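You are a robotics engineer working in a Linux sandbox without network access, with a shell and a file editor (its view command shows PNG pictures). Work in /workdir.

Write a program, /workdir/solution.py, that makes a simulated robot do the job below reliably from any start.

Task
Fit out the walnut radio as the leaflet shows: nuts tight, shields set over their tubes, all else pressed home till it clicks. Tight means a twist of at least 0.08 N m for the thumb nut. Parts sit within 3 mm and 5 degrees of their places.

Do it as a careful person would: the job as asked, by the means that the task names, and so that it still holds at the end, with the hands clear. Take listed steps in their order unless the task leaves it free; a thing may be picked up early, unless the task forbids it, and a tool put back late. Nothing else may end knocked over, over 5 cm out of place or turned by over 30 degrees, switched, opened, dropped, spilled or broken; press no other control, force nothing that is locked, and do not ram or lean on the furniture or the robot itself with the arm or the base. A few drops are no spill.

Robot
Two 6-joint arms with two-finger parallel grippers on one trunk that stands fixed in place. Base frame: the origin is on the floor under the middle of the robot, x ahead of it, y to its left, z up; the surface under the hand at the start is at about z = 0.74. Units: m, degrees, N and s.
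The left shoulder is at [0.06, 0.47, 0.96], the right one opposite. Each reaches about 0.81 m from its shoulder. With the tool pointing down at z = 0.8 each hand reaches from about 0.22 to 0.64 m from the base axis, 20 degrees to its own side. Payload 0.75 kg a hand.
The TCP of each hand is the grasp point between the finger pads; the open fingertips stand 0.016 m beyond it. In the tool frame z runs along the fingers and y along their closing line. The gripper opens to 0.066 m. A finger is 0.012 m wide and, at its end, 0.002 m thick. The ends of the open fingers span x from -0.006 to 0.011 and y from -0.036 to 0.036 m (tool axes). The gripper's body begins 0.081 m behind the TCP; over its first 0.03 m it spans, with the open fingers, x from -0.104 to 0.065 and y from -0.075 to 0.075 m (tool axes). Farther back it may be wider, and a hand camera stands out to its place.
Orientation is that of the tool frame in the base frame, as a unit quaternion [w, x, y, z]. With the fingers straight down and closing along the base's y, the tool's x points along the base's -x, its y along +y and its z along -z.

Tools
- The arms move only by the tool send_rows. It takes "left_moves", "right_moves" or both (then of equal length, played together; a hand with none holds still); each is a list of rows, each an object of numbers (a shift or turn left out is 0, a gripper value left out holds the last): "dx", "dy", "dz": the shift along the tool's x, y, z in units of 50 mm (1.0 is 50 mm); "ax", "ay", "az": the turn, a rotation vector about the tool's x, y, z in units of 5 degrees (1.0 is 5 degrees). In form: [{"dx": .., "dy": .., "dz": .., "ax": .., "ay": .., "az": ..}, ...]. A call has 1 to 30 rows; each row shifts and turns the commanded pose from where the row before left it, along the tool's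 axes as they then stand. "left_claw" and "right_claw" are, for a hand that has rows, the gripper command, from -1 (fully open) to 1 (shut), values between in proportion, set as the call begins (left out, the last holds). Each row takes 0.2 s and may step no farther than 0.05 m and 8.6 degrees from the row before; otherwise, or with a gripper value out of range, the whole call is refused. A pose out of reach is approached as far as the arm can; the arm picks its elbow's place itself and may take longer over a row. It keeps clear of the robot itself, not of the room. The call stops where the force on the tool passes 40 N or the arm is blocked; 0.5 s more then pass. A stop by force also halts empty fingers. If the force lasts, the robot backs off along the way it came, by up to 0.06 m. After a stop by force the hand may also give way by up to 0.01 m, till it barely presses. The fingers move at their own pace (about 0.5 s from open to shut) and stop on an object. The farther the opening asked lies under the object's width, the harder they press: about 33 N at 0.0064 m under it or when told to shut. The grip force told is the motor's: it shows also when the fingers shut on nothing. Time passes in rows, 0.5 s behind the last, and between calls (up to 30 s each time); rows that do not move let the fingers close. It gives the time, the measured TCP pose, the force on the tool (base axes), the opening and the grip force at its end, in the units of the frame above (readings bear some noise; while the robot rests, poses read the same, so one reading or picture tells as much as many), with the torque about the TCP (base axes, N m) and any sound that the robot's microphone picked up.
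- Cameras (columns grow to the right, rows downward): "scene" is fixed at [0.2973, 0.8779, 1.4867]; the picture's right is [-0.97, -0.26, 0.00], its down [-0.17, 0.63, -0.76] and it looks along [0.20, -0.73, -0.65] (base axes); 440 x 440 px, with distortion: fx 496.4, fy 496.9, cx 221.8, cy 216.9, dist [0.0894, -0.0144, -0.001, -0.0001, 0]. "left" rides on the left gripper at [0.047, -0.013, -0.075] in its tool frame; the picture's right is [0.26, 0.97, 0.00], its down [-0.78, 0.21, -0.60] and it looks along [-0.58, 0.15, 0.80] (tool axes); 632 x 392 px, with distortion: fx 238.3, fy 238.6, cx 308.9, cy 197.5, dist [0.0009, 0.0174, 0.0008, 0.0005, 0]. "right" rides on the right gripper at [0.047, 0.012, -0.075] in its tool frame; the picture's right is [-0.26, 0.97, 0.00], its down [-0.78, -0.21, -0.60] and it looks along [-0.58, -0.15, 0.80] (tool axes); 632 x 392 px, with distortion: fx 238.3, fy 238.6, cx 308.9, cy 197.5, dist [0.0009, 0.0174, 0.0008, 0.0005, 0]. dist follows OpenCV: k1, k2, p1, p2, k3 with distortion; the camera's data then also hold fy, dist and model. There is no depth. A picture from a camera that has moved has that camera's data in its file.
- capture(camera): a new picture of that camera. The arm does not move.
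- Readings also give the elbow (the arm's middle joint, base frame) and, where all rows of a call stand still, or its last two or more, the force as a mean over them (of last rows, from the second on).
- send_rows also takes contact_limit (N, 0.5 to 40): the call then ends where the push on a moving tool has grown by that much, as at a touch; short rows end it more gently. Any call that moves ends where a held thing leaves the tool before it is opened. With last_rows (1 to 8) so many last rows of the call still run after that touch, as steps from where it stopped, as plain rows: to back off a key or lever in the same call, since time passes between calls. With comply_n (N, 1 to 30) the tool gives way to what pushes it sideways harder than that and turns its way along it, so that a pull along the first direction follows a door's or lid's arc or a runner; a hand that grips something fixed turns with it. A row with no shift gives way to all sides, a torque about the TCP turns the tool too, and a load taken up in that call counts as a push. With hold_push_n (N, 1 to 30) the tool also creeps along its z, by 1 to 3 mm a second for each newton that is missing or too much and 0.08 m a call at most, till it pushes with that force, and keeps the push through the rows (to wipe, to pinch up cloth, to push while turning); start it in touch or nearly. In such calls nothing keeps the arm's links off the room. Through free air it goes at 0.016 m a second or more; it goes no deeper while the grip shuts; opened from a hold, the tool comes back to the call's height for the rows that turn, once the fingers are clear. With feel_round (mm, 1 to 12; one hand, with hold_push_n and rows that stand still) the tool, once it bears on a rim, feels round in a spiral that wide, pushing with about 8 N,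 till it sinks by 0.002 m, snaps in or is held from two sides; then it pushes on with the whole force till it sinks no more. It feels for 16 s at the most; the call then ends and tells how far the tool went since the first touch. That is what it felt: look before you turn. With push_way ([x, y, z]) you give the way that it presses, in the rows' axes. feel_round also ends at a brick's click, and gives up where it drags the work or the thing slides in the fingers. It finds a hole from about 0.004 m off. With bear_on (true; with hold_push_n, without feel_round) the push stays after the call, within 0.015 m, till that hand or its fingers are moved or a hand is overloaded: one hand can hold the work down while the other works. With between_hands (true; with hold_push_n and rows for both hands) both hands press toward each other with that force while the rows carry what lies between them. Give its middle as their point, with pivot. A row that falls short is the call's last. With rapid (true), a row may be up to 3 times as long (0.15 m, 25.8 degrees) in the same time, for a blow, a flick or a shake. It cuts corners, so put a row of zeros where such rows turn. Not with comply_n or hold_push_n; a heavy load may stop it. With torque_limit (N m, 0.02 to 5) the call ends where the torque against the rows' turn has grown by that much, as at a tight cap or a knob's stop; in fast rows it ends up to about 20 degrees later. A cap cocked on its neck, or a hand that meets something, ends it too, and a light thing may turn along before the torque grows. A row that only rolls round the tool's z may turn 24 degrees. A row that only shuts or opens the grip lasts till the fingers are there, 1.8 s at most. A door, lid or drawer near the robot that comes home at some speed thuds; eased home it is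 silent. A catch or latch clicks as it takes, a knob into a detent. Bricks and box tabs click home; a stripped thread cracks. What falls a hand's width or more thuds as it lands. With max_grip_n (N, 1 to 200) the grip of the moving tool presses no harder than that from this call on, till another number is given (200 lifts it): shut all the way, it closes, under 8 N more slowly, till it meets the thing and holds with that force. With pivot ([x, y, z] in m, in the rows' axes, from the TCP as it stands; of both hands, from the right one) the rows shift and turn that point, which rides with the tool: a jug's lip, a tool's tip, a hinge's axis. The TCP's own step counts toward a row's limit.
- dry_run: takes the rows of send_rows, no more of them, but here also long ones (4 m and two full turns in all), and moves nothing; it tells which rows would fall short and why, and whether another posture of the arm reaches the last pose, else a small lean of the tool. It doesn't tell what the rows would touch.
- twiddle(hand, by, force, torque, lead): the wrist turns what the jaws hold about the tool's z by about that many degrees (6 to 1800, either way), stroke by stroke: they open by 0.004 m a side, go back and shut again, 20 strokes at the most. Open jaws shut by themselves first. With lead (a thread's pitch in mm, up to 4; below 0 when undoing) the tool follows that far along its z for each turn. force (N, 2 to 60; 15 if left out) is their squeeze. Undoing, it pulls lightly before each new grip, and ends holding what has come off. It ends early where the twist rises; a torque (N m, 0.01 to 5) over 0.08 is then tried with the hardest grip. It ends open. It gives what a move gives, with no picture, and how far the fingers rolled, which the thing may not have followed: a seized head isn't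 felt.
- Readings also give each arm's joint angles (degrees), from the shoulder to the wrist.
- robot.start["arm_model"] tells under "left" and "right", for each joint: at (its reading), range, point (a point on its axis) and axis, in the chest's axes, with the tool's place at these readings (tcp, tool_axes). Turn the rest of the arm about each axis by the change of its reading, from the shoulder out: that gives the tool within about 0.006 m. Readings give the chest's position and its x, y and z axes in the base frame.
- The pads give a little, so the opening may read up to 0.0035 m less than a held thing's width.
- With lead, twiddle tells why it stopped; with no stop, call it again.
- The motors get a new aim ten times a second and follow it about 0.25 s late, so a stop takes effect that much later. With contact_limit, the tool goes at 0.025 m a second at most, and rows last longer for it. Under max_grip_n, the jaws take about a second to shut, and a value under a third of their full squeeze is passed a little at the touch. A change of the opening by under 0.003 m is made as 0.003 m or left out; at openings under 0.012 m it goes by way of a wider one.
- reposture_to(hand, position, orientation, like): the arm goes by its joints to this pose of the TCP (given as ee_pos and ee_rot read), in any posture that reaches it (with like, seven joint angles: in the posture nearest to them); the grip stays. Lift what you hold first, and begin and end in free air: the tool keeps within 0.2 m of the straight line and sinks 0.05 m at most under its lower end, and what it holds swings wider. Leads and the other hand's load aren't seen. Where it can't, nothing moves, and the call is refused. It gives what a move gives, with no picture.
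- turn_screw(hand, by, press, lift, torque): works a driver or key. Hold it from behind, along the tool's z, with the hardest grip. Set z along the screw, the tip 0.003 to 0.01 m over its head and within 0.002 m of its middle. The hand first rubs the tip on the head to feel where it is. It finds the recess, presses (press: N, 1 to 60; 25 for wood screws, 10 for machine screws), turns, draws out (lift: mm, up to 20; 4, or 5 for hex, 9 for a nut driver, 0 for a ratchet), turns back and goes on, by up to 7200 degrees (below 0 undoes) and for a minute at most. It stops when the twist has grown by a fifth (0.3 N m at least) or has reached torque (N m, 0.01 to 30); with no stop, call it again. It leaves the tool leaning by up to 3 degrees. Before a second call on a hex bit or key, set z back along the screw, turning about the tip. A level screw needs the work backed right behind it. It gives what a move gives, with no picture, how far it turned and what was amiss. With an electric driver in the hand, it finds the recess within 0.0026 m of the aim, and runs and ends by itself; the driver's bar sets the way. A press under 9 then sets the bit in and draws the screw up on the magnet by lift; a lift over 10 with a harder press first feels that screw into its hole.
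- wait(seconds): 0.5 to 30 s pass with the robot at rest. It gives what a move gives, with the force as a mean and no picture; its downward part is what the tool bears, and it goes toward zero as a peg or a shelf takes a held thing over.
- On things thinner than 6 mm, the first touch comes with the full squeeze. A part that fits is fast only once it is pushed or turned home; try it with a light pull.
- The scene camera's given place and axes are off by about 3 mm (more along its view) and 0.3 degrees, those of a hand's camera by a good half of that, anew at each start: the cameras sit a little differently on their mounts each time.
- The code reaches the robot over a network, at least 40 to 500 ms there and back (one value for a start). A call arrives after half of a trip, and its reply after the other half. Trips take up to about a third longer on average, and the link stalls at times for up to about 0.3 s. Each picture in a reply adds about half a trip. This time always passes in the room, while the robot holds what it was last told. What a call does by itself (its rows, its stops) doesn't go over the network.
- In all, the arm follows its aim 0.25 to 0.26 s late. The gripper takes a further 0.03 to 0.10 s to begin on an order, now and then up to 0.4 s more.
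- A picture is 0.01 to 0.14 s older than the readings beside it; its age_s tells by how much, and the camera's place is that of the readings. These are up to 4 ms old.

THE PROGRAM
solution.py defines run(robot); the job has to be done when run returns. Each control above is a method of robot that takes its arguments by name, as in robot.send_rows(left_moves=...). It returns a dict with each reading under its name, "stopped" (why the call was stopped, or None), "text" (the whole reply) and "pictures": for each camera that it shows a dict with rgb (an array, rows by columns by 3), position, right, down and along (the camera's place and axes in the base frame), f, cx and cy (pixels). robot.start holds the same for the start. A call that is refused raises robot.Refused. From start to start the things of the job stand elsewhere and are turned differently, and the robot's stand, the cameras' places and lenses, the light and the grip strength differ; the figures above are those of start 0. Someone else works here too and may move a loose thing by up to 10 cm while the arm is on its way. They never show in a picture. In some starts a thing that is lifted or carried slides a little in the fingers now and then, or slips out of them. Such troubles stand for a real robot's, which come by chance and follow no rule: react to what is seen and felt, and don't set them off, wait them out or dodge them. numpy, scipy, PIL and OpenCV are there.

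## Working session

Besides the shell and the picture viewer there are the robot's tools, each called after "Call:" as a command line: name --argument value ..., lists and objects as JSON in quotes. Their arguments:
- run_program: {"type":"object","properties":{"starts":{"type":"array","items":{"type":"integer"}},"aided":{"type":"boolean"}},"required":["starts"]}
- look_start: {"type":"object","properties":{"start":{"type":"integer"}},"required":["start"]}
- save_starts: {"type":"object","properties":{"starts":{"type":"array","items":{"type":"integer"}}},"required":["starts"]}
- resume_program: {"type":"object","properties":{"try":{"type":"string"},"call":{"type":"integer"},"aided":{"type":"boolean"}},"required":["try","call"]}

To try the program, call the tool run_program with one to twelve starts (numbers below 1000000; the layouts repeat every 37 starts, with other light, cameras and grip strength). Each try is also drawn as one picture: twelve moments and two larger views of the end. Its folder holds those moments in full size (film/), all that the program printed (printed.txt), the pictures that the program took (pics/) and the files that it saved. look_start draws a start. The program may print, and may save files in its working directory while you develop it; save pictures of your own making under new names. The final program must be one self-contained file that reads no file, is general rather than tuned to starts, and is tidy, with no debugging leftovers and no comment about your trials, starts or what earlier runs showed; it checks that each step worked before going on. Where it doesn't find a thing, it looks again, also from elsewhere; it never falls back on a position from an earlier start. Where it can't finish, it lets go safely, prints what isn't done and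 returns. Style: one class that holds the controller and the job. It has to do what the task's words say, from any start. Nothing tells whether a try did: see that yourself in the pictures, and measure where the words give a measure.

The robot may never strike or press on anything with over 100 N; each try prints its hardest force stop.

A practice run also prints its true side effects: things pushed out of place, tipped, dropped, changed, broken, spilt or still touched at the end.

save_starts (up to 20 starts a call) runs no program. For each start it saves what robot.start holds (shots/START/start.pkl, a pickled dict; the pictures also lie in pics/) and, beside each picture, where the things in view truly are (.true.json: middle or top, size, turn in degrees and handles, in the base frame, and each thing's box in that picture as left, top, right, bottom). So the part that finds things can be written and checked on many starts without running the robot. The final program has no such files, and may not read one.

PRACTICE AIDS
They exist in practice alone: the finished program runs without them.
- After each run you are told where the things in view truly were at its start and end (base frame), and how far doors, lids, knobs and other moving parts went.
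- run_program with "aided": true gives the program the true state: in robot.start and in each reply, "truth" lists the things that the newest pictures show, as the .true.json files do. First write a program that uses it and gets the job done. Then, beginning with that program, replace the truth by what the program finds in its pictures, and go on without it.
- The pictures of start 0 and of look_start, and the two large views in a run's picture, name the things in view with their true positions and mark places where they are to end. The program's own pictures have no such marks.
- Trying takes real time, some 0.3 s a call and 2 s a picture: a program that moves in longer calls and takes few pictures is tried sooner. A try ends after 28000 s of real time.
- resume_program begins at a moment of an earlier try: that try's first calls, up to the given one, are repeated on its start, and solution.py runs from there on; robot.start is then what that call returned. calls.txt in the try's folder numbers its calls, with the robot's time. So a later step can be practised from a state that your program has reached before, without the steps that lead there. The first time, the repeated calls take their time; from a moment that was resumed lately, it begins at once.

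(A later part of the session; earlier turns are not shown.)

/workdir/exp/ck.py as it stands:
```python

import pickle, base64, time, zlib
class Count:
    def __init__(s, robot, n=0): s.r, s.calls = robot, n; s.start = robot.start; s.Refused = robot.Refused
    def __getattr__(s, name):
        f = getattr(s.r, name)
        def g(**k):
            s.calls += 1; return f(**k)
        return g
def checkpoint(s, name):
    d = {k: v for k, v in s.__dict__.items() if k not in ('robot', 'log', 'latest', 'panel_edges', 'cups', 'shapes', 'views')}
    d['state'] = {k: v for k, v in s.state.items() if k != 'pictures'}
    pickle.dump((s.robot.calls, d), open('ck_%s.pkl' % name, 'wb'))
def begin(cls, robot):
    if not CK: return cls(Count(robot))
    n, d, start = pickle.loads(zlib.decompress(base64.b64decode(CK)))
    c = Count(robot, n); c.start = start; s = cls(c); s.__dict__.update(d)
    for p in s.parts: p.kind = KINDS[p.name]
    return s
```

```bash
cd /workdir; ls; ls src exp; wc -l src/*.py exp/*.py; cat mk.sh
```

```text
arm1.pkl
arm1.py
arm2.py
cal1.py
cal2.py
cal3.py
cal4.py
ckl.py
core.py
cov.py
crop.py
det1.py
det2.py
det3.py
det4.py
dv.py
e1.py
e2.py
e3.py
ed.py
elev.py
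exp
fing.py
fing2.py
fp.py
full.py
geo.py
horn1.py
horn2.py
hv.py
kb.py
kb2.py
kb3.py
lf.py
mk.sh
mont.py
o1.txt
o2.txt
old
ortho.py
pics
pk.py
pl.py
poses1.pkl
poses2.pkl
poses3.pkl
prof.py
prof2.py
prof3.py
prof4.py
prof5.py
pv.py
rmont.py
runs
sg.py
shots
shp.py
solution.py
sp.py
src
start0
sv.py
t1.py
t2.py
t3.py
t4.py
t5.py
t6.py
t7.py
tr.py
tube2.py
v
vis.py
z.py
exp:
ck.py
dbg.py
dbg_old.py
e1.py
e10.py
e11.py
e12.py
e13.py
e2.py
e3.py
e4.py
e5.py
e6.py
e7.py
e8.py
e9.py
f1.py
f2.py
k.py
k1.py
kin.py
lib0.py
lib1.py

src:
a_head.py
b_geo.py
c_vis.py
c_wshape.py
c_xkinds.py
d_cls.py
e_find.py
f_plan.py
g_job.py
    77 src/a_head.py
    94 src/b_geo.py
   197 src/c_vis.py
    84 src/c_wshape.py
    66 src/c_xkinds.py
   285 src/d_cls.py
    76 src/e_find.py
   139 src/f_plan.py
   329 src/g_job.py
    19 exp/ck.py
    83 exp/dbg.py
    72 exp/dbg_old.py
    24 exp/e1.py
    16 exp/e10.py
    14 exp/e11.py
    18 exp/e12.py
     8 exp/e13.py
    25 exp/e2.py
     9 exp/e3.py
    29 exp/e4.py
    15 exp/e5.py
     7 exp/e6.py
    31 exp/e7.py
    23 exp/e8.py
    18 exp/e9.py
     2 exp/f1.py
     2 exp/f2.py
    61 exp/k.py
    15 exp/k1.py
    15 exp/kin.py
    43 exp/lib0.py
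    46 exp/lib1.py
  1942 total
#!/bin/bash
# mk.sh exp [run ckname]
cd /workdir; cat src/[a-y]_*.py > core.py
if [ -n "$1" ]; then cat core.py exp/ck.py exp/${DBG:-dbg}.py exp/$1.py > solution.py
python3 - "$2" "$3" <<'P'
import sys,pickle,zlib,base64,glob
ck=''
if sys.argv[1]:
    run='runs/'+sys.argv[1]
    n,d=pickle.load(open(f'{run}/ck_{sys.argv[2]}.pkl','rb')); st=pickle.load(open('shots/0/start.pkl','rb')); st.pop('pictures')
    ck=base64.b64encode(zlib.compress(pickle.dumps((n,d,st)))).decode(); print(run,'call',n)
open('solution.py','a').write('\nCK = %r\n'%ck)
P
fi
```

```bash
cd /workdir; cat src/a_head.py src/b_geo.py src/c_xkinds.py
```

```text
"""Fits out the walnut radio in the order of its leaflet.

Each arm is calibrated against the radio's panel with its own camera. Every part is found
on the table, measured again in the fingers, steered over its place and pressed or screwed
home, and is looked at once more before the next one is fetched.
"""
from functools import lru_cache
from itertools import product
from types import SimpleNamespace as Record

import cv2
import numpy as np
from scipy.spatial.transform import Rotation

HANDS = ("left", "right")
MM, DEG = 1e-3, np.pi / 180
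UP = np.array([0.0, 0.0, 1.0])
TABLE, PANEL = 0.740, 0.800

# The arm: link lengths, the limits that plans keep to, and its soft joints. A joint's command
# leads its reading by its sag, give or take its play; the sag grows with the wrist's reach.
UPPER_ARM, FOREARM, HAND = np.hypot(0.3, 0.06), 0.3, 0.2
ELBOW_OFFSET = np.arctan2(0.06, 0.3)
JOINT_LOW = np.array([-120, -60, 22, -130, 14, -165]) * DEG
JOINT_HIGH = np.array([120, 66, 155, 130, 118, 165]) * DEG
SAG = np.array([0, -0.1, -0.4, 0, -0.1, 0]) * DEG
SAG_PER_REACH = np.array([0, -2.2, 0, 0, 0, 0]) * DEG
PLAY = np.array([0.17, 0.6, 0.25, 0.15, 0.15, 0.1]) * DEG
SAG_RANGE = 1.6 * DEG
SAG_LEARNING = np.array([0.5, 0.5, 0.4, 0.15, 0.25, 0.15])
STIFFNESS = np.array([100, 275, 245, 100, 115, 100])
CAMERA_MOUNT = {"left": ((47.3, -12.7, -75.5), (-31.19, -23.92, 72.4)),
                "right": ((47.1, 12.7, -75.6), (-25.64, -33.38, 100.8))}
# Spread of one arm's errors: six joint offsets, the base's shift, the camera's shift and turn.
ARM_SPREAD = np.r_[np.array([0.5, 0.7, 0.8, 2.5, 2.0, 4.0]) * DEG, [3 * MM] * 3,
                   np.array([1.1, 1.1, 2.0]) * MM, [0.2 * DEG] * 3]
VIEW_SPREAD = np.r_[[0.3 * MM] * 3, [0.07 * DEG] * 3]

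# Two convex pieces of a finger in the tool frame (mm), y counted outward from its pad.
FINGER = (np.array([[6.5, 0, 16], [-2, 0, 16], [8, 1.5, 16], [-11, 0, -41], [-12.5, 0, -44], [20, 23, -37],
                    [0, 11, -40]]) * MM,
          np.array([[25, 5.5, -49], [28, 28, -49], [11.5, 3.5, -25], [18, 25.5, -34.5], [-28, 6, -44],
                    [-20, 26, -60], [-16.5, 7.5, -76.5], [17.5, 27, -71.5]]) * MM)
# Its edges as the camera sees them: from, to, outward side, number of points.
FINGER_EDGES = (((-2, 0.1, 14.6), (-9.1, 1.9, -6.6), (-1, -1, 0), 14), ((8.8, 2.4, 14.4), (14.4, 13.5, -12), (1, 1, 1), 14),
                ((1.2, 0, 16.2), (4.8, 0, 16.2), (0, -1, 1), 4))
# The rest of the hand as boxes (mm): palm, wrist, camera and the block opposite the camera.
HAND_BOXES = (((-32, -55, -150), (32, 55, -100)), ((-35, -35, -235), (35, 35, -150)),
              ((30, -28, -100), (65, 28, -66)), ((-106, -27, -135), (-32, 27, -81)))
FULL_OPENING = 0.066
PAD = np.array([2.5, 0, 10]) * MM

# The panel (mm): x runs from its front to its back, y to the left, z up from its face.
PANEL_FRONT, PANEL_BACK, PANEL_SIDE = -104.5, 106.2, 159.6
CABINET = np.array([109, 164]) * MM
STUDS = ((-2, -88), (-2, -138))
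TUBE_SOCKETS = ((68, 122), (68, 60), (68, -2), (68, -64))
COIL_CUPS = {"red": (2, 92), "green": (2, 30), "yellow": (2, -32)}
DIAL_SHAFTS = ((-64, 115), (-64, 40))
KNOB_SHAFTS = ((-64, -45), (-64, -110))
DRIVER_CUP = (68, -125)
# A nut's turns from the top of its thread, its twist when tight (N m) and a grip (N) that slips before it strips.
NUT_TURNS, NUT_TWIST, NUT_GRIP = 6, 0.11, 26
ATTEMPTS = 5
# Where a part is aimed at each try (mm): along the hand's heading, which its camera judges worst, and across.
RETRY_OFFSETS = ((0, 0), (0, 0), (-1.2, 0), (1.2, 0), (0, 1), (0, -1), (-2.2, 0.5), (2.2, -0.5), (-1.2, -1.2), (1.2, 1.2))
# Poses to look from, as for the left hand: place, tilt, swing and roll. Those for the panel count from its middle.
RADIO_SPOTS = ((0.40, 0.14, 1.02), (0.34, 0.05, 1.04), (0.45, 0.25, 1.02))
PANEL_SPOTS = (((-0.02, 0.03, 0.16), 25, 0), ((-0.04, 0, 0.15), 20, 45), ((0, 0.1, 0.15), 10, -25),
               ((-0.08, 0.06, 0.11), 20, 10), ((-0.05, 0.05, 0.18), 25, 10, 30))
TABLE_SPOTS = (((0.40, 0.54, 0.98), -10, -30), ((0.36, 0.42, 0.98), -10, 0), ((0.40, 0.30, 1.04), -10, 0),
               ((0.52, 0.30, 1.04), 0, -30), ((0.44, 0.24, 1.04), -10, 0), ((0.36, 0.18, 1.04), -10, 60))
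# Colour weights whose sum falls from the inside of an edge to its outside.
GREY, WOOD = np.ones(3) / 3, np.array([-1, 0, 0.5])
TINTS = {"red": np.array([1, -0.5, -0.2]), "green": np.array([-0.5, 1, 0]), "yellow": np.array([0.6, 0.6, -0.6])}
STEP, RIDGE, CONTRAST = range(3)


# ---------------------------------------------------------------- poses and the arm

def turn(vector):
    return cv2.Rodrigues(np.asarray(vector, float))[0]


def turn_of(rotation):
    return Rotation.from_matrix(rotation).as_rotvec()


def pose(position=(0, 0, 0), rotation=np.eye(3)):
    frame = np.eye(4)
    frame[:3, :3], frame[:3, 3] = rotation, position
    return frame


def inverse(frame):
    return pose(-frame[:3, 3] @ frame[:3, :3], frame[:3, :3].T)


def carry(frame, points):
    return np.asarray(points) @ frame[:3, :3].T + frame[:3, 3]


def nudged(frame, twist):
    """The frame after a shift and a turn given in its own axes."""
    return frame @ pose(twist[:3], turn(twist[3:]))


def twist_between(a, b):
    step = inverse(a) @ b
    return np.r_[step[:3, 3], turn_of(step[:3, :3])]


def shifted(frame, shift):
    return pose(frame[:3, 3] + shift, frame[:3, :3])


def unit(vectors):
    return vectors / (np.linalg.norm(vectors, axis=-1, keepdims=True) + 1e-12)


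def about_z(angle):
    c, s = np.cos(angle), np.sin(angle)
    return np.array([[c, -s, 0], [s, c, 0], [0, 0, 1.0]])


def about_y(angle):
    c, s = np.cos(angle), np.sin(angle)
    return np.array([[c, 0, s], [0, 1.0, 0], [-s, 0, c]])


def yaw_of(frame):
    return np.arctan2(frame[1, 0], frame[0, 0])


def attitude(yaw, tilt):
    """Tool axes with a level closing line, the fingers leaning from straight down toward yaw."""
    return about_z(yaw) @ about_y(np.pi - tilt)


def grid(*ranges):
    """All points of a grid; each range is half its extent and its pitch, or 0."""
    axes = [np.arange(-round(r[0] / r[1]), round(r[0] / r[1]) + 1) * r[1] if r else [0.0] for r in ranges]
    return np.stack(np.meshgrid(*axes, indexing="ij"), -1).reshape(-1, len(ranges))


TABLE_TILES = grid((0.252, 0.042), (0.546, 0.042), 0) + (0.54, 0.04, TABLE)
TILE_SHIFTS = grid((0.021, 0.003), (0.021, 0.003), 0)


def forward(shoulder, q):
    """The tool's pose at these joint angles, with each joint's origin and axis."""
    waist = about_z(q[0])
    elbow = shoulder + waist @ about_y(q[1] + ELBOW_OFFSET)[:, 2] * UPPER_ARM
    forearm = waist @ about_y(q[1] + q[2]) @ about_z(q[3])
    wrist = elbow + forearm[:, 2] * FOREARM
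    tool = forearm @ about_y(q[4]) @ about_z(q[5])
    origins = np.array([shoulder, shoulder, elbow, wrist, wrist, wrist])
    axes = np.array([UP, waist[:, 1], waist[:, 1], forearm[:, 2], forearm[:, 1], tool[:, 2]])
    return pose(wrist + tool[:, 2] * HAND, tool), origins, axes


def joints_for(shoulder, tool):
    wrist = tool[:3, 3] - HAND * tool[:3, 2] - shoulder
    bend = np.arccos(np.clip((wrist @ wrist - UPPER_ARM ** 2 - FOREARM ** 2) / (2 * UPPER_ARM * FOREARM), -1, 1))
    waist = np.arctan2(wrist[1], wrist[0])
    lean = (np.arctan2(np.hypot(wrist[0], wrist[1]), wrist[2])
            - np.arctan2(FOREARM * np.sin(bend), UPPER_ARM + FOREARM * np.cos(bend)))
    rest = (about_z(waist) @ about_y(lean + bend)).T @ tool[:3, :3]
    return np.array([waist, lean - ELBOW_OFFSET, bend + ELBOW_OFFSET, np.arctan2(rest[1, 2], rest[0, 2]),
                     np.arccos(np.clip(rest[2, 2], -1, 1)), np.arctan2(rest[2, 1], -rest[2, 0])])



def kind(stations, tint, grip, width, entry, rest, home=0.5, above=0, stand=0):
    """A sort of part, with its tint as tints_of gives it. In mm: where it is gripped and how wide it
    is there; how high above the panel its foot meets its place, comes to rest and sits when home;
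    how high it must start from to pass over something; how high above the table it is laid out."""
    shape = make_shape(stations)
    return Record(shape=shape, bent=shape.middle[0] > 5 * MM, tint=np.array(tint), grip=grip * MM, width=width * MM,
                  entry=entry * MM, rest=rest * MM, home=home * MM, above=max(above, entry) * MM, stand=stand * MM)


def coil(tint):
    return kind([(15.7, 0, 1), (15.7, 17.9, 0), (16.7, 17.9, 1), (16.7, 54.5, 1), (15.7, 54.5, 0), (15.7, 57.3, 0),
                 (17.5, 57.3, 1), (17.5, 60.9, 0), (16.5, 62, 0), (12.2, 62, 1)], tint, grip=44, width=33.4, entry=10.8, rest=2)


HORN_BEND = [(12.55 + 6.05 * t, 87.9 + 39.7 * np.sin(t * np.pi / 2), 0, 39.7 * (1 - np.cos(t * np.pi / 2)), 90 * t)
             for t in np.linspace(0, 1, 9)]
HORN_BELL = [(18.6 + 38.9 * (0.24 * t + 0.76 * t ** 3.5), 127.6, t == 1, 39.7 + 60 * t, 90)
             for t in np.linspace(0, 1, 8)[1:]]
KINDS = {
    "nut": kind([(9.5, 0, 1), (9.5, 14, 1), (2.6, 14, 1)], (-0.9, 0.22, -0.67),
                grip=8.5, width=18.8, entry=20, rest=13, home=8.4),
    "tube": kind([(14.5, 0, 1), (14.5, 29.3, 1), (14, 29.3, 0), (15.3, 38, 0), (17.05, 48, 0), (18.5, 58, 0), (19, 65, 0),
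                  (18.8, 70.9, 1), (18, 75, 0), (16.6, 80, 0), (13.5, 84, 0), (8.1, 87.5, 0), (3.1, 90, 0)], (-0.8, 0.03, 0.08),
                 grip=62, width=36, entry=15.3, rest=2, stand=6),
    "shield": kind([(23.8, 0, 1), (23.8, 95.8, 1), (20.9, 100, 1), (6.8, 100, 1)], (-0.2, 0, 0.04),
                   grip=78, width=47.6, entry=15.3, rest=0, above=90),
    "red coil": coil((-0.75, 1, 0.07)),
    "green coil": coil((-0.8, -0.78, -0.42)),
    "yellow coil": coil((-0.4, 0.16, -1.05)),
    "dial": kind([(27, 0, 1), (27, 2.1, 0), (15, 9.6, 0), (15, 21.6, 1), (13.5, 23.1, 0), (6, 24, 0)], (-1.2, 0, 0.15),
                 grip=18, width=29, entry=12, rest=2.5, home=1),
    "knob": kind([(13.1, 0, 1), (13.1, 21.9, 1), (11.5, 23, 0), (6, 24, 0)], (-0.75, 0.42, -0.26),
                 grip=13, width=26, entry=12, rest=2.5, home=1),
    "driver": kind([(23.9, 0, 1), (23.9, 25, 0), (22.5, 26.7, 1), (14.1, 26.7, 0), (14.1, 45.8, 0), (13.8, 46.1, 1),
                    (10.9, 46.1, 1)], (-0.25, 0, 0.09), grip=37, width=27.6, entry=9.1, rest=2),
    "horn": kind([(9, 0, 1), (9, 17.8, 0), (12.2, 17.8, 1), (12.2, 24, 1), (9, 24, 1)] + HORN_BEND + HORN_BELL,
                 (-1.1, 0, 0.12), grip=42, width=20.6, entry=46, rest=30.5, home=28.3, stand=6),
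}
# The leaflet's steps. Neighbours are fitted in the order that leaves the hand most room.
STEPS = ([("nut", at) for at in STUDS] + [("tube", at) for at in TUBE_SOCKETS[::-1]]
         + [("shield", at) for at in TUBE_SOCKETS[1::-1]]
         + [(colour + " coil", COIL_CUPS[colour]) for colour in ("yellow", "green", "red")]
         + [("dial", at) for at in DIAL_SHAFTS] + [("knob", at) for at in KNOB_SHAFTS]
         + [("driver", DRIVER_CUP), ("horn", DRIVER_CUP)])


def retreat(kind, tool):
    """The shift that takes the open fingers off a part: over its top, or back from under a bend."""
    return -0.05 * tool[:3, 2] if kind.bent else (kind.shape.height - kind.grip + 0.025) * UP


@lru_cache(None)
def hand_points(opening):
    """Points all over the hand in the tool frame; the first 12 lie on the fingertips."""
    tip = np.linspace(FINGER[0][:2], FINGER[0][[2, 1]] + (0, 0, -0.012), 3).reshape(-1, 3)
    linkage = np.array([(x, y, z) for x in (-28, 28) for y in (10, 42) for z in (-81, -105)]) * MM
    pieces = [np.linspace(piece[:, None], piece[None], 6).reshape(-1, 3) for piece in FINGER + (linkage,)]
    finger = np.unique(np.round(np.vstack(pieces) / (4 * MM)), axis=0) * 4 * MM
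    finger = finger[finger[:, 2] < 0]
    points = [(piece + (0, opening / 2, 0)) * (1, side, 1) for piece in (tip, finger) for side in (1, -1)]
    for low, high in HAND_BOXES:
        box = np.stack(np.meshgrid(*[np.linspace(a, b, (b - a) // 16 + 2) for a, b in zip(low, high)]), -1).reshape(-1, 3)
        points.append(box[((box == low) | (box == high)).any(1)] * MM)
    return np.vstack(points)
```

```bash
cd /workdir; cat src/d_cls.py
```

```text
class RadioFitter:
    """Controls both arms and does the job. One hand works at a time while the other is parked.

    A step that doesn't work out raises RuntimeError, and the part is then tried afresh.
    """

    def __init__(self, robot):
        self.robot = robot
        self.state = robot.start
        chest = np.array(self.state["chest position"]).round(3)
        self.shoulder = {h: chest + self.state["arm_model"][h]["point"][1] for h in HANDS}
        self.mount = {h: pose(np.array(at) * MM, turn(np.array(by) * DEG)) for h, (at, by) in CAMERA_MOUNT.items()}
        self.joints = {h: self.read_joints(h) for h in HANDS}
        self.aim = {h: None for h in HANDS}
        self.sag = {h: SAG.copy() for h in HANDS}
        # One filter holds both arms' errors and, last, the radio's x, y and yaw.
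        self.belief = np.zeros(33)
        self.doubt = np.diag(np.r_[ARM_SPREAD, ARM_SPREAD, 0, 0, 0] ** 2)
        self.panel_edges, self.cups = panel_model()
        self.hand = HANDS[0]
        self.parts = []
        self.boards = []
        self.load = None
        self.sounds = []
        self.done = 0

    # ------------------------------------------------------------ where the arms are

    def read_joints(self, hand):
        w, x, y, z = self.state[hand + "_ee_rot"]
        tool = pose(self.state[hand + "_ee_pos"], Rotation.from_quat([x, y, z, w]).as_matrix())
        return joints_for(self.shoulder[hand], tool)

    def errors(self, hand, belief=None):
        belief = self.belief if belief is None else belief
        return belief[:15] if hand == "left" else belief[15:30]

    def tool_at(self, hand, joints, belief=None):
        """Where the tool truly is at these joint readings."""
        errors = self.errors(hand, belief)
        return shifted(forward(self.shoulder[hand], joints + errors[:6])[0], errors[6:9])

    def tool(self):
        return self.tool_at(self.hand, self.joints[self.hand])

    def lens(self, hand, belief=None):
        """The camera's true pose in the tool frame."""
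        return nudged(self.mount[hand], self.errors(hand, belief)[9:])

    def readings_for(self, hand, tool):
        errors = self.errors(hand)
        return joints_for(self.shoulder[hand], shifted(tool, -errors[6:9])) - errors[:6]

    def reaches(self, hand, tool):
        joints = self.readings_for(hand, tool)
        return (joints > JOINT_LOW).all() and (joints < JOINT_HIGH).all()

    def bearing(self, hand, point):
        x, y = point[:2] - self.shoulder[hand][:2]
        return np.arctan2(y, x)

    def opening(self):
        return self.state[self.hand + "_gripper_width"]

    def radio(self, belief=None):
        x, y, yaw = (self.belief if belief is None else belief)[30:]
        return pose((x, y, PANEL), about_z(yaw))

    def place(self, at, height):
        """The point at this height over a place on the panel, which is given in mm."""
        return carry(self.radio(), (at[0] * MM, at[1] * MM, height))

    # ------------------------------------------------------------ moving

    def note(self, reply):
        self.state = reply
        self.joints = {h: self.read_joints(h) for h in HANDS}
        self.sounds.append(reply.get("heard", ""))

    def resting_lead(self, joints):
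        reach = UPPER_ARM * np.sin(joints[1] + ELBOW_OFFSET) + FOREARM * np.sin(joints[1] + joints[2])
        return self.sag[self.hand] + SAG_PER_REACH * reach

    def anchor(self):
        """Gives the arm its commanded pose outright, as rows can only step on from the last one."""
        joints = self.joints[self.hand]
        aim = self.aim[self.hand] = forward(self.shoulder[self.hand], joints + self.resting_lead(joints))[0]
        x, y, z, w = Rotation.from_matrix(aim[:3, :3]).as_quat().tolist()
        self.note(self.robot.reposture_to(hand=self.hand, position=aim[:3, 3].tolist(), orientation=[w, x, y, z]))

    def command(self, aims, **options):
        """Sends the commanded pose through these poses; returns why a call stopped, if one did."""
        rows, last = [], self.aim[self.hand]
        for aim in aims:
            twist = twist_between(last, aim)
            count = int(max(np.linalg.norm(twist[:3]) / 0.048, np.linalg.norm(twist[3:]) / (8.4 * DEG))) + 1
            for k in range(count):
                row = np.r_[twist[:3] @ turn(twist[3:] * k / count) / 0.05, twist[3:] / (5 * DEG)] / count
                rows.append(dict(zip(("dx", "dy", "dz", "ax", "ay", "az"), row.tolist())))
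            last = aim
        for first in range(0, len(rows), 30):
            self.note(self.robot.send_rows(**{self.hand + "_moves": rows[first:first + 30]}, **options))
            stopped = self.state["stopped"]
            if stopped:
                self.anchor()
                return stopped
        self.aim[self.hand] = last
        return None

    def follow(self, way, push=0.0, pause=0, **options):
        """Moves through these joint readings, each command leading by the joints' sag and play.

        With push (N, or one for each) the commands also lead by what makes the pads bear straight down that hard.
        Without it they end in the middle of the play, so that the arm doesn't creep on.
        """
        shoulder, last = self.shoulder[self.hand], self.joints[self.hand]
        play = np.clip(joints_for(shoulder, self.aim[self.hand]) - last - self.resting_lead(last), -PLAY, PLAY)
        aims = [self.aim[self.hand]] * pause
        for joints, force in zip(way, np.broadcast_to(push, len(way))):
            moving = np.abs(joints - last) > 0.04 * DEG
            play, last = np.where(moving, np.sign(joints - last) * PLAY, play), np.where(moving, joints, last)
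            tool, origins, axes = forward(shoulder, joints + self.errors(self.hand)[:6])
            load = -force * np.cross(axes, carry(tool, PAD) - origins)[:, 2] / STIFFNESS
            resting = joints + self.resting_lead(joints) + load
            aims.append(forward(shoulder, resting + play)[0])
        aims += [aims[-1]] * 2 + [forward(shoulder, resting)[0]] * (0 if force else 2)
        return self.command(aims, **options)

    def line(self, start, end, step=0.03):
        """The joint readings along a straight move of the tool."""
        twist = twist_between(start, end)
        count = int(max(np.linalg.norm(twist[:3]) / step, np.linalg.norm(twist[3:]) / (6 * DEG))) + 1
        return [self.readings_for(self.hand, nudged(start, twist * k / count)) for k in range(1, count + 1)]

    def drive(self, way, **options):
        """A move through free air. What the joints fall short by at its end is taken for sag."""
        stopped = self.follow(way, **options)
        if stopped:
            raise RuntimeError(stopped)
        sag = self.sag[self.hand] + SAG_LEARNING * np.clip(way[-1] - self.joints[self.hand], -0.5 * DEG, 0.5 * DEG)
        self.sag[self.hand] = np.clip(sag, SAG - SAG_RANGE, SAG + SAG_RANGE)

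    def go(self, tool, step=0.03, **options):
        if not self.reaches(self.hand, tool):
            raise RuntimeError("it is out of reach")
        self.drive(self.line(self.tool(), tool, step), **options)

    def shift(self, way):
        self.drive(self.line(self.tool(), shifted(self.tool(), way), 0.008))

    def settle(self, tool, point, across, along, tries=6):
        """Corrects the tool's pose till a point of it lies this near its goal, level and in height."""
        for _ in range(tries):
            self.go(tool, 4 * MM)
            miss = carry(self.tool(), point) - carry(tool, point)
            if np.hypot(*miss[:2]) < across and abs(miss[2]) < along:
                return
        if np.linalg.norm(miss) > 4 * MM:
            raise RuntimeError("something is in the way")

    def jaws(self, opening):
        """The option of a call that sets the fingers to this opening."""
        return {self.hand + "_claw": float(np.clip(1 - 2 * opening / FULL_OPENING, -1, 1))}

    def grip(self, opening, **options):
        self.command([self.aim[self.hand]] * 3, **self.jaws(opening), **options)

    # ------------------------------------------------------------ looking

    def look(self):
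        return self.view_of(self.hand, self.robot.capture(camera=self.hand)["pictures"][self.hand], self.opening())

    def view_of(self, hand, shot, opening):
        axes = Rotation.from_matrix(np.array([shot["right"], shot["down"], shot["along"]]).T).as_matrix()
        tool = pose(shot["position"], axes) @ inverse(self.mount[hand])
        view = Record(hand=hand, joints=joints_for(self.shoulder[hand], tool), opening=opening,
                      image=cv2.GaussianBlur(shot["rgb"].astype(np.float32), (0, 0), 0.6),
                      focal=np.array([shot["f"], shot["fy"]]), centre=np.array([shot["cx"], shot["cy"]]),
                      dist=np.array(shot["dist"]), fingers=np.zeros(shot["rgb"].shape[:2], np.uint8))
        view.field = edge_field(view.image)
        for piece in FINGER:
            for side in (1, -1):
                corners = (piece + (0, opening / 2, 0)) * (1, side, 1)
                paint_hull(view, view.fingers, carry(inverse(self.lens(hand)), corners), 6)
        return view

    def camera(self, view, belief=None):
        return self.tool_at(view.hand, view.joints, belief) @ self.lens(view.hand, belief)

    def cover(self, view, behind=None):
        """The pixels taken up by the fingers and the known parts, or by those in front of one part."""
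        cover, to_camera = view.fingers.copy(), inverse(self.camera(view))
        frames = [to_camera @ (self.tool_at(view.hand, view.joints) @ part.held if part is self.load else part.frame)
                  for part in self.parts]
        ranges = [np.linalg.norm(carry(frame, (0, 0, part.kind.grip))) for part, frame in zip(self.parts, frames)]
        limit = min([np.inf] + [r for part, r in zip(self.parts, ranges) if part is behind])
        for part, frame, distance in zip(self.parts, frames, ranges):
            if distance < limit:
                paint_hull(view, cover, carry(frame, part.kind.shape.rims[::3, :3]), 2)
        return cover

    def learn(self, view, place, outline, cover, reaches, least, start=None):
        """Fits a model whose pose in the camera's frame follows from the filter's state. If the
        share of its edges that was found is at least this, the filter learns from it."""
        prior = place(self.belief)
        slopes = np.array([twist_between(prior, place(self.belief + step)) for step in np.eye(33) * 1e-5]).T / 1e-5
        jitter = np.array([twist_between(prior, pose(s[:3], turn(s[3:])) @ prior) for s in np.diag(VIEW_SPREAD)])
        spread = slopes @ self.doubt @ slopes.T + jitter.T @ jitter
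        fit = fit_edges(view, prior, spread, outline, cover, reaches, start)
        fit.good = fit.share > least and fit.count > 40
        if fit.good:
            gain = self.doubt @ slopes.T @ np.linalg.inv(spread)
            self.belief = self.belief + gain @ twist_between(prior, fit.frame)
            self.doubt = self.doubt - gain @ (spread - fit.spread) @ gain.T
            for part in self.parts:
                if part.seat is not None:
                    part.frame = self.radio() @ part.seat
        return fit

    def learn_panel(self, view, reaches=(5, 3, 2), start=None):
        def outline(eye):
            return self.panel_edges[~behind_cups(self.panel_edges[:, :3], eye, self.cups)]

        return self.learn(view, lambda belief: inverse(self.camera(view, belief)) @ self.radio(belief),
                          outline, self.cover(view), reaches, 0.55, start)

    def learn_fingers(self, view):
        return self.learn(view, lambda belief: inverse(self.lens(view.hand, belief)), lambda eye: finger_model(view.opening),
                          np.zeros_like(view.fingers), (12, 10, 6, 4, 3, 2), 0.8)

    def spot_radio(self, view):
        """Searches a picture for the panel's pattern; returns its x, y and yaw."""
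        pitch = 2
        x, y = np.mgrid[150:951:pitch, -500:601:pitch]
        points = carry(inverse(self.camera(view)), np.stack([x * MM, y * MM, np.full(x.shape, PANEL)], -1))
        seen = in_sight(view, points, view.fingers).astype(np.float32)
        top = blotches(sample(view.image, pixels(view, points)), seen)
        best = -np.inf, None
        for yaw in np.arange(-30, 31, 2.5) * DEG:
            pattern = panel_pattern(yaw, pitch)
            match = cv2.matchTemplate(top, blotches(pattern, np.ones(pattern.shape[:2], np.float32)), cv2.TM_CCORR)
            row, column = np.add(np.unravel_index(match.argmax(), match.shape), np.array(pattern.shape[:2]) // 2)
            if match.max() > best[0]:
                best = match.max(), np.array([x[row, column] * MM, y[row, column] * MM, yaw])
        return best[1]

    def acquire(self, view, forget):
        """Finds the panel anywhere in a picture; with forget, the radio's old place counts for nothing."""
        kept = self.belief.copy(), self.doubt.copy()
        place = self.spot_radio(view)
        if forget:
            self.belief[30:] = place
            self.doubt[30:], self.doubt[:, 30:] = 0, 0
            self.doubt[30:, 30:] = np.diag([0.03, 0.03, 10 * DEG]) ** 2
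        start = inverse(self.camera(view)) @ pose((place[0], place[1], PANEL), about_z(place[2]))
        fit = self.learn_panel(view, (12, 10, 8, 6, 4, 3, 2), start)
        if not fit.good:
            self.belief, self.doubt = kept
        return fit

    def follow_radio(self, view, drift=0.5):
        """Learns from a picture of the panel, which may have slid by about drift (mm) or been moved."""
        self.doubt[30:, 30:] += np.diag([MM, MM, 0.2 * DEG]) ** 2 * drift ** 2
        if not (self.learn_panel(view, (8, 5, 3, 2)).good or self.acquire(view, True).good):
            raise RuntimeError("the radio isn't where it was")

    def sight(self, view, part, guesses, shifts, spread):
        """Measures a part. Each guessed frame is tried with every shift (base axes); the fit then
        keeps to the best of them within this spread, given in the part's own axes."""
        camera, cover, shape = self.camera(view), self.cover(view, part), part.kind.shape
        field = masked_field(view, cover)
        best = -np.inf, guesses[0]
        for guess in guesses:
            edges = outline_of(shape, carry(inverse(guess), camera[:3, 3]))
            fitting, seen = match_edges(view, field, inverse(camera) @ guess, edges, shifts @ camera[:3, :3])
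            score = fitting / (seen + 15)
            if score.max() > best[0]:
                best = score.max(), shifted(guess, shifts[score.argmax()])
        fit = fit_edges(view, inverse(camera) @ best[1], np.diag(spread) ** 2, lambda eye: outline_of(shape, eye),
                        cover, (4, 3, 2, 2))
        fit.frame, fit.score = camera @ fit.frame, best[0]
        fit.good = fit.score + fit.share > 0.74
        return fit
```

```bash
cd /workdir; cat src/e_find.py src/f_plan.py
```

```text
    # ------------------------------------------------------------ getting to know the bench

    def find_radio(self, forget):
        for position in RADIO_SPOTS:
            self.travel(self.facing(position, 0, 25))
            if self.acquire(self.look(), forget).good:
                return
        raise RuntimeError("the radio isn't to be seen")

    def calibrate(self):
        """Learns the working arm's errors from several looks at the panel and one at the fingers."""
        self.find_radio(forget=self.hand == HANDS[0])
        middle = self.radio()[:3, 3] * (1, 1 if self.hand == "left" else -1, 1)
        for offset, *angles in PANEL_SPOTS:
            tool = self.facing(middle + offset, *angles)
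            if self.reaches(self.hand, tool):
                self.travel(tool)
                self.learn_panel(self.look(), (10, 8, 5, 3, 2))
        self.travel(self.facing((0.40, 0.55, 0.97), 0))
        self.learn_fingers(self.look())

    def table_view(self, view):
        """Adds what a search needs to a view: its tints against the table's, and its edges beside the radio."""
        to_camera, cover = inverse(self.camera(view)), self.cover(view)
        corners = [(x * CABINET[0], y * CABINET[1], z) for x in (-1, 1) for y in (-1, 1) for z in (0, TABLE - PANEL)]
        paint_hull(view, cover, carry(to_camera @ self.radio(), corners), 2)
        table = carry(to_camera, TABLE_TILES)
        table = table[in_sight(view, table, cover) & (np.linalg.norm(table, axis=1) < 0.55)]
        view.tints = tints_of(view.image, np.median(sample(view.image, pixels(view, table)), 0))
        view.beside, view.to_camera = masked_field(view, cover), to_camera
        return view

    def search(self, views, kind):
        """Where on the table a part of this kind may stand: a score and a frame for each likely tile."""
        spread = np.r_[0.45, 0.1 + 0.2 * np.abs(kind.tint[1:])]
        for view in views:
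            likeness = np.exp(-0.5 * (((view.tints - kind.tint) / spread) ** 2).sum(2))
            view.likeness = np.dstack([likeness * view.beside[..., 2], view.beside[..., 2]]).astype(np.float32)
        shifts, found = TILE_SHIFTS, []
        for tile in TABLE_TILES:
            near = [view for view in views if np.linalg.norm(carry(view.to_camera, tile)) < 0.55]
            for yaw in np.arange(0, 360, 30 if kind.bent else 360) * DEG:
                frame = pose(tile + kind.stand * UP, about_z(yaw))
                if near and tint_scores(near, kind.shape, frame, shifts[::8]).max() > 0.2:
                    scores = np.sqrt(tint_scores(near, kind.shape, frame, shifts)) * edge_scores(near, kind.shape, frame, shifts)
                    found.append((scores.max(), shifted(frame, shifts[scores.argmax()])))
        return found

    def survey(self):
        """Finds the parts that are still loose, looking from more places as long as some don't show."""
        fitted, views = [part for part in self.parts if part.seat is not None], []
        wanted = [name for name, _ in STEPS]
        for part in fitted:
            wanted.remove(part.name)
        for shift in ((0, 0, 0), (-0.04, -0.07, 0), (-0.09, 0.05, 0)) if wanted else ():
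            for hand in sorted(HANDS, key=lambda hand: hand != self.hand):
                self.use(hand)
                for position, *angles in TABLE_SPOTS:
                    tool = self.facing(np.add(position, shift), *angles)
                    if self.reaches(hand, tool):
                        self.travel(tool, **self.jaws(FULL_OPENING))
                        views.append(self.look())
            self.parts, missing = list(fitted), list(wanted)
            views = [self.table_view(view) for view in views]
            found = [(*match, name) for name in set(wanted) for match in self.search(views, KINDS[name])]
            for score, frame, name in sorted(found, key=lambda match: -match[0]):
                if score > 0.19 and name in missing and self.room(carry(frame, KINDS[name].shape.inside)).min() > 0:
                    if KINDS[name].bent:
                        frames = [frame @ pose(rotation=about_z(yaw)) for yaw in grid((20 * DEG, 4 * DEG))[:, 0]]
                        frame = max(frames, key=lambda each: edge_scores(views, KINDS[name].shape, each, TILE_SHIFTS).max())
                    self.parts.append(Record(name=name, kind=KINDS[name], frame=frame, seat=None))
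                    missing.remove(name)
            if not missing:
                break
        self.boards += [part.frame[:3, 3] for part in self.parts if part.kind.stand and part.seat is None]

    # ------------------------------------------------------------ planning

    def room(self, points, floor=True):
        """How far each point lies from the radio and the parts and, with floor, from the table."""
        local = carry(inverse(self.radio()), points)
        outside = np.c_[np.abs(local[:, :2]) - CABINET, local[:, 2]]
        gaps = np.linalg.norm(np.maximum(outside, 0), axis=1) + np.minimum(outside.max(1), 0)
        if floor:
            gaps = np.minimum(gaps, points[:, 2] - TABLE)
        for part in self.parts:
            if part is not self.load:
                local, shape = carry(inverse(part.frame), points), part.kind.shape
                near = np.linalg.norm(local - shape.middle, axis=1) < shape.span + 0.05
                if near.any():
                    gaps[near] = np.minimum(gaps[near], gap_to(shape, local[near]))
        return gaps

    def strain(self, hand, tool, opening, shifts=()):
        """How awkward a pose is, with the ways along these shifts from it; infinite out of reach."""
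        poses = [tool] + [shifted(tool, share * shift) for shift in shifts for share in (0.5, 1)]
        if not all(self.reaches(hand, each) for each in poses):
            return np.inf
        gaps = np.min([self.room(carry(each, hand_points(round(opening, 3)))) for each in poses], 0)
        gaps[:12] += 12 * MM
        joints = self.readings_for(hand, tool) / DEG
        return ((max(0, 14 - gaps.min() / MM) / 4) ** 2 + (max(0, 60 - joints[2]) / 14) ** 2
                + (max(0, 35 - joints[4]) / 14) ** 2 + (joints[3] / 70) ** 2)

    def holding(self, hand, point, tilt, swing):
        """The tool's pose with its pads at a point, leaning by tilt and swung off the arm's plane."""
        axes = attitude(self.bearing(hand, point) + swing, tilt)
        return pose(point - axes @ PAD, axes)

    def best_hold(self, hand, kind, foot, tilt, rise=0.0):
        """The least awkward way to hold a part that stands on this point, this much above its usual grip."""
        holds = []
        for swing in np.arange(-90, 91, 15) * DEG:
            tool = self.holding(hand, foot + (kind.grip + rise) * UP, tilt, swing)
            strain = self.strain(hand, tool, kind.width + 0.014, (retreat(kind, tool), (kind.above - kind.home + 0.02) * UP))
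            holds.append(Record(cost=strain + (swing / (50 * DEG)) ** 2 + (tilt / (35 * DEG)) ** 2 + rise / MM,
                                hand=hand, tilt=tilt, swing=swing, rise=rise, axes=tool[:3, :3]))
        return min(holds, key=lambda hold: hold.cost)

    def plan_carry(self, parts, goal, rises=(0.0,)):
        """Picks the part and the hold that bring one of these parts to a point best."""
        kind, plans = parts[0].kind, [Record(cost=np.inf)]
        for hand, tilt, rise in product(HANDS, np.arange(0, 61, 4) * DEG, rises):
            put = self.best_hold(hand, kind, goal, tilt, rise)
            for part in parts if put.cost < min(plan.cost for plan in plans) else ():
                hold = self.best_hold(hand, kind, part.frame[:3, 3], tilt, rise)
                plans.append(Record(cost=put.cost + hold.cost, part=part, hold=hold, goal=goal))
        return min(plans, key=lambda plan: plan.cost)

    def free_spots(self, kind):
        """Points on the table where a part can be stood, those that both hands reach best first."""
        spots = grid((0.05, 0.025), (0.36, 0.04), 0) + (0.375, 0.01, TABLE)
        spots = spots[self.room(spots + 0.1 * UP, floor=False) > 0.03]
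        spots = spots[self.room(spots + 0.01 * UP, floor=False) > kind.shape.radius + 0.012]
        spots = [spot for spot in spots if all(np.linalg.norm(spot - board) > 0.075 for board in self.boards)]
        return sorted(spots, key=lambda spot: max(np.linalg.norm(spot - shoulder) for shoulder in self.shoulder.values()))

    def plan_relay(self, parts, goal):
        """The best first leg of a way to a point by a stop on the table; its cost is that of both legs."""
        kind, plans = parts[0].kind, [Record(cost=np.inf)]
        for spot in self.free_spots(kind)[:4]:
            plan = self.plan_carry(parts, spot, (0.0, min(kind.shape.height - kind.grip - 4 * MM, 7 * MM)))
            plan.cost += self.plan_carry([Record(kind=kind, frame=pose(spot))], goal).cost
            plans.append(plan)
        return min(plans, key=lambda plan: plan.cost)

    def plan_screwing(self, point):
        """The hand, the tilt and the swing to either side that turn a nut best."""
        plans = []
        for hand, tilt in product(HANDS, np.arange(10, 56, 5) * DEG):
            strain = 0
            for swing in np.arange(0, 71, 5) * DEG:
                strain = max(strain, *(self.strain(hand, self.holding(hand, point, tilt, side * swing), 0.03) for side in (1, -1)))
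                plans.append((strain + (tilt / (25 * DEG)) ** 2 + 10 / (swing + 1e-3), hand, tilt, swing))
        return min(plans)[1:]

    def plan_stroke(self, horn, angle):
        """The tilt and the swings of the stroke that turns the horn farthest by this angle."""
        point, strokes = carry(horn.frame, horn.kind.grip * UP), [(0, 0, 0, 0)]
        swings = np.sign(angle) * np.arange(-85, 86, 5) * DEG
        for tilt in np.arange(30, 71, 5) * DEG:
            tools = [self.holding(self.hand, point, tilt, swing) for swing in swings]
            entering = [self.strain(self.hand, tool, horn.kind.width + 0.016, [retreat(horn.kind, tool)]) for tool in tools]
            for first in np.flatnonzero(np.array(entering) < 9):
                steps = min(int(np.ceil(abs(angle) / (5 * DEG))), len(swings) - 1 - first)
                free = [self.reaches(self.hand, tool) for tool in tools[first + 1:first + 1 + steps]] + [False]
                turned = min(abs(angle), free.index(False) * 5 * DEG)
                worth = turned / DEG + 20 * (turned == abs(angle)) - 2 * entering[first] - tilt / (8 * DEG)
                strokes.append((worth, tilt, swings[first], swings[first] + np.sign(angle) * turned))
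        return max(strokes)[1:]

    def swept_points(self):
        """Points on the hand and on what it holds, in the tool frame."""
        points = hand_points(round(self.opening(), 3))[::3]
        return np.vstack([points, carry(self.load.held, self.load.kind.shape.rims[::5, :3])]) if self.load else points

    def raised(self, tool, floor):
        """The pose lifted till nothing hangs below floor, and drawn in as far as the arm needs for that."""
        lift = max(0, floor - carry(tool, self.swept_points())[:, 2].min()) * UP
        inward = -about_z(self.bearing(self.hand, tool[:3, 3]))[:, 0]
        options = [shifted(tool, lift + back * inward) for back in np.arange(0, 0.2, 0.005)]
        return next((option for option in options if self.reaches(self.hand, option)
                     and self.readings_for(self.hand, option)[2] > 30 * DEG), tool)

    def travel(self, goal, **options):
        """Moves to a pose over whatever stands between, no higher than needed."""
        if not self.reaches(self.hand, goal):
            raise RuntimeError("it is out of reach")
        here, points, ways = self.tool(), self.swept_points(), []
        for floor in np.arange(0.86, 1.07, 0.025):
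            up, over = self.raised(here, floor), self.raised(goal, floor)
            first, last = self.readings_for(self.hand, up), self.readings_for(self.hand, over)
            count = int(np.abs((last - first) / (np.array([3.5, 3.5, 4, 7, 7, 7]) * DEG)).max()) + 2
            across = list(np.linspace(first, last, count)[1:])
            gap = min(self.room(carry(self.tool_at(self.hand, joints), points)).min() for joints in [first] + across)
            ways.append((gap, self.line(here, up) + across + self.line(over, goal, 0.02)))
            if gap > 0.024:
                break
        self.drive(max(ways, key=lambda way: way[0])[1], **options)

    def facing(self, position, tilt, swing=0, roll=0):
        """A pose of the working hand; angles in degrees, with y, swing and roll as for the left hand."""
        side = 1 if self.hand == "left" else -1
        position = np.multiply(position, (1, side, 1))
        axes = attitude(self.bearing(self.hand, position) + side * swing * DEG, tilt * DEG)
        return pose(position, axes @ about_z(side * roll * DEG))

    def park(self):
        self.travel(self.facing((0.33, 0.45, 1.05), 10))

    def use(self, hand):
        if hand != self.hand:
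            self.park()
            self.hand = hand
```

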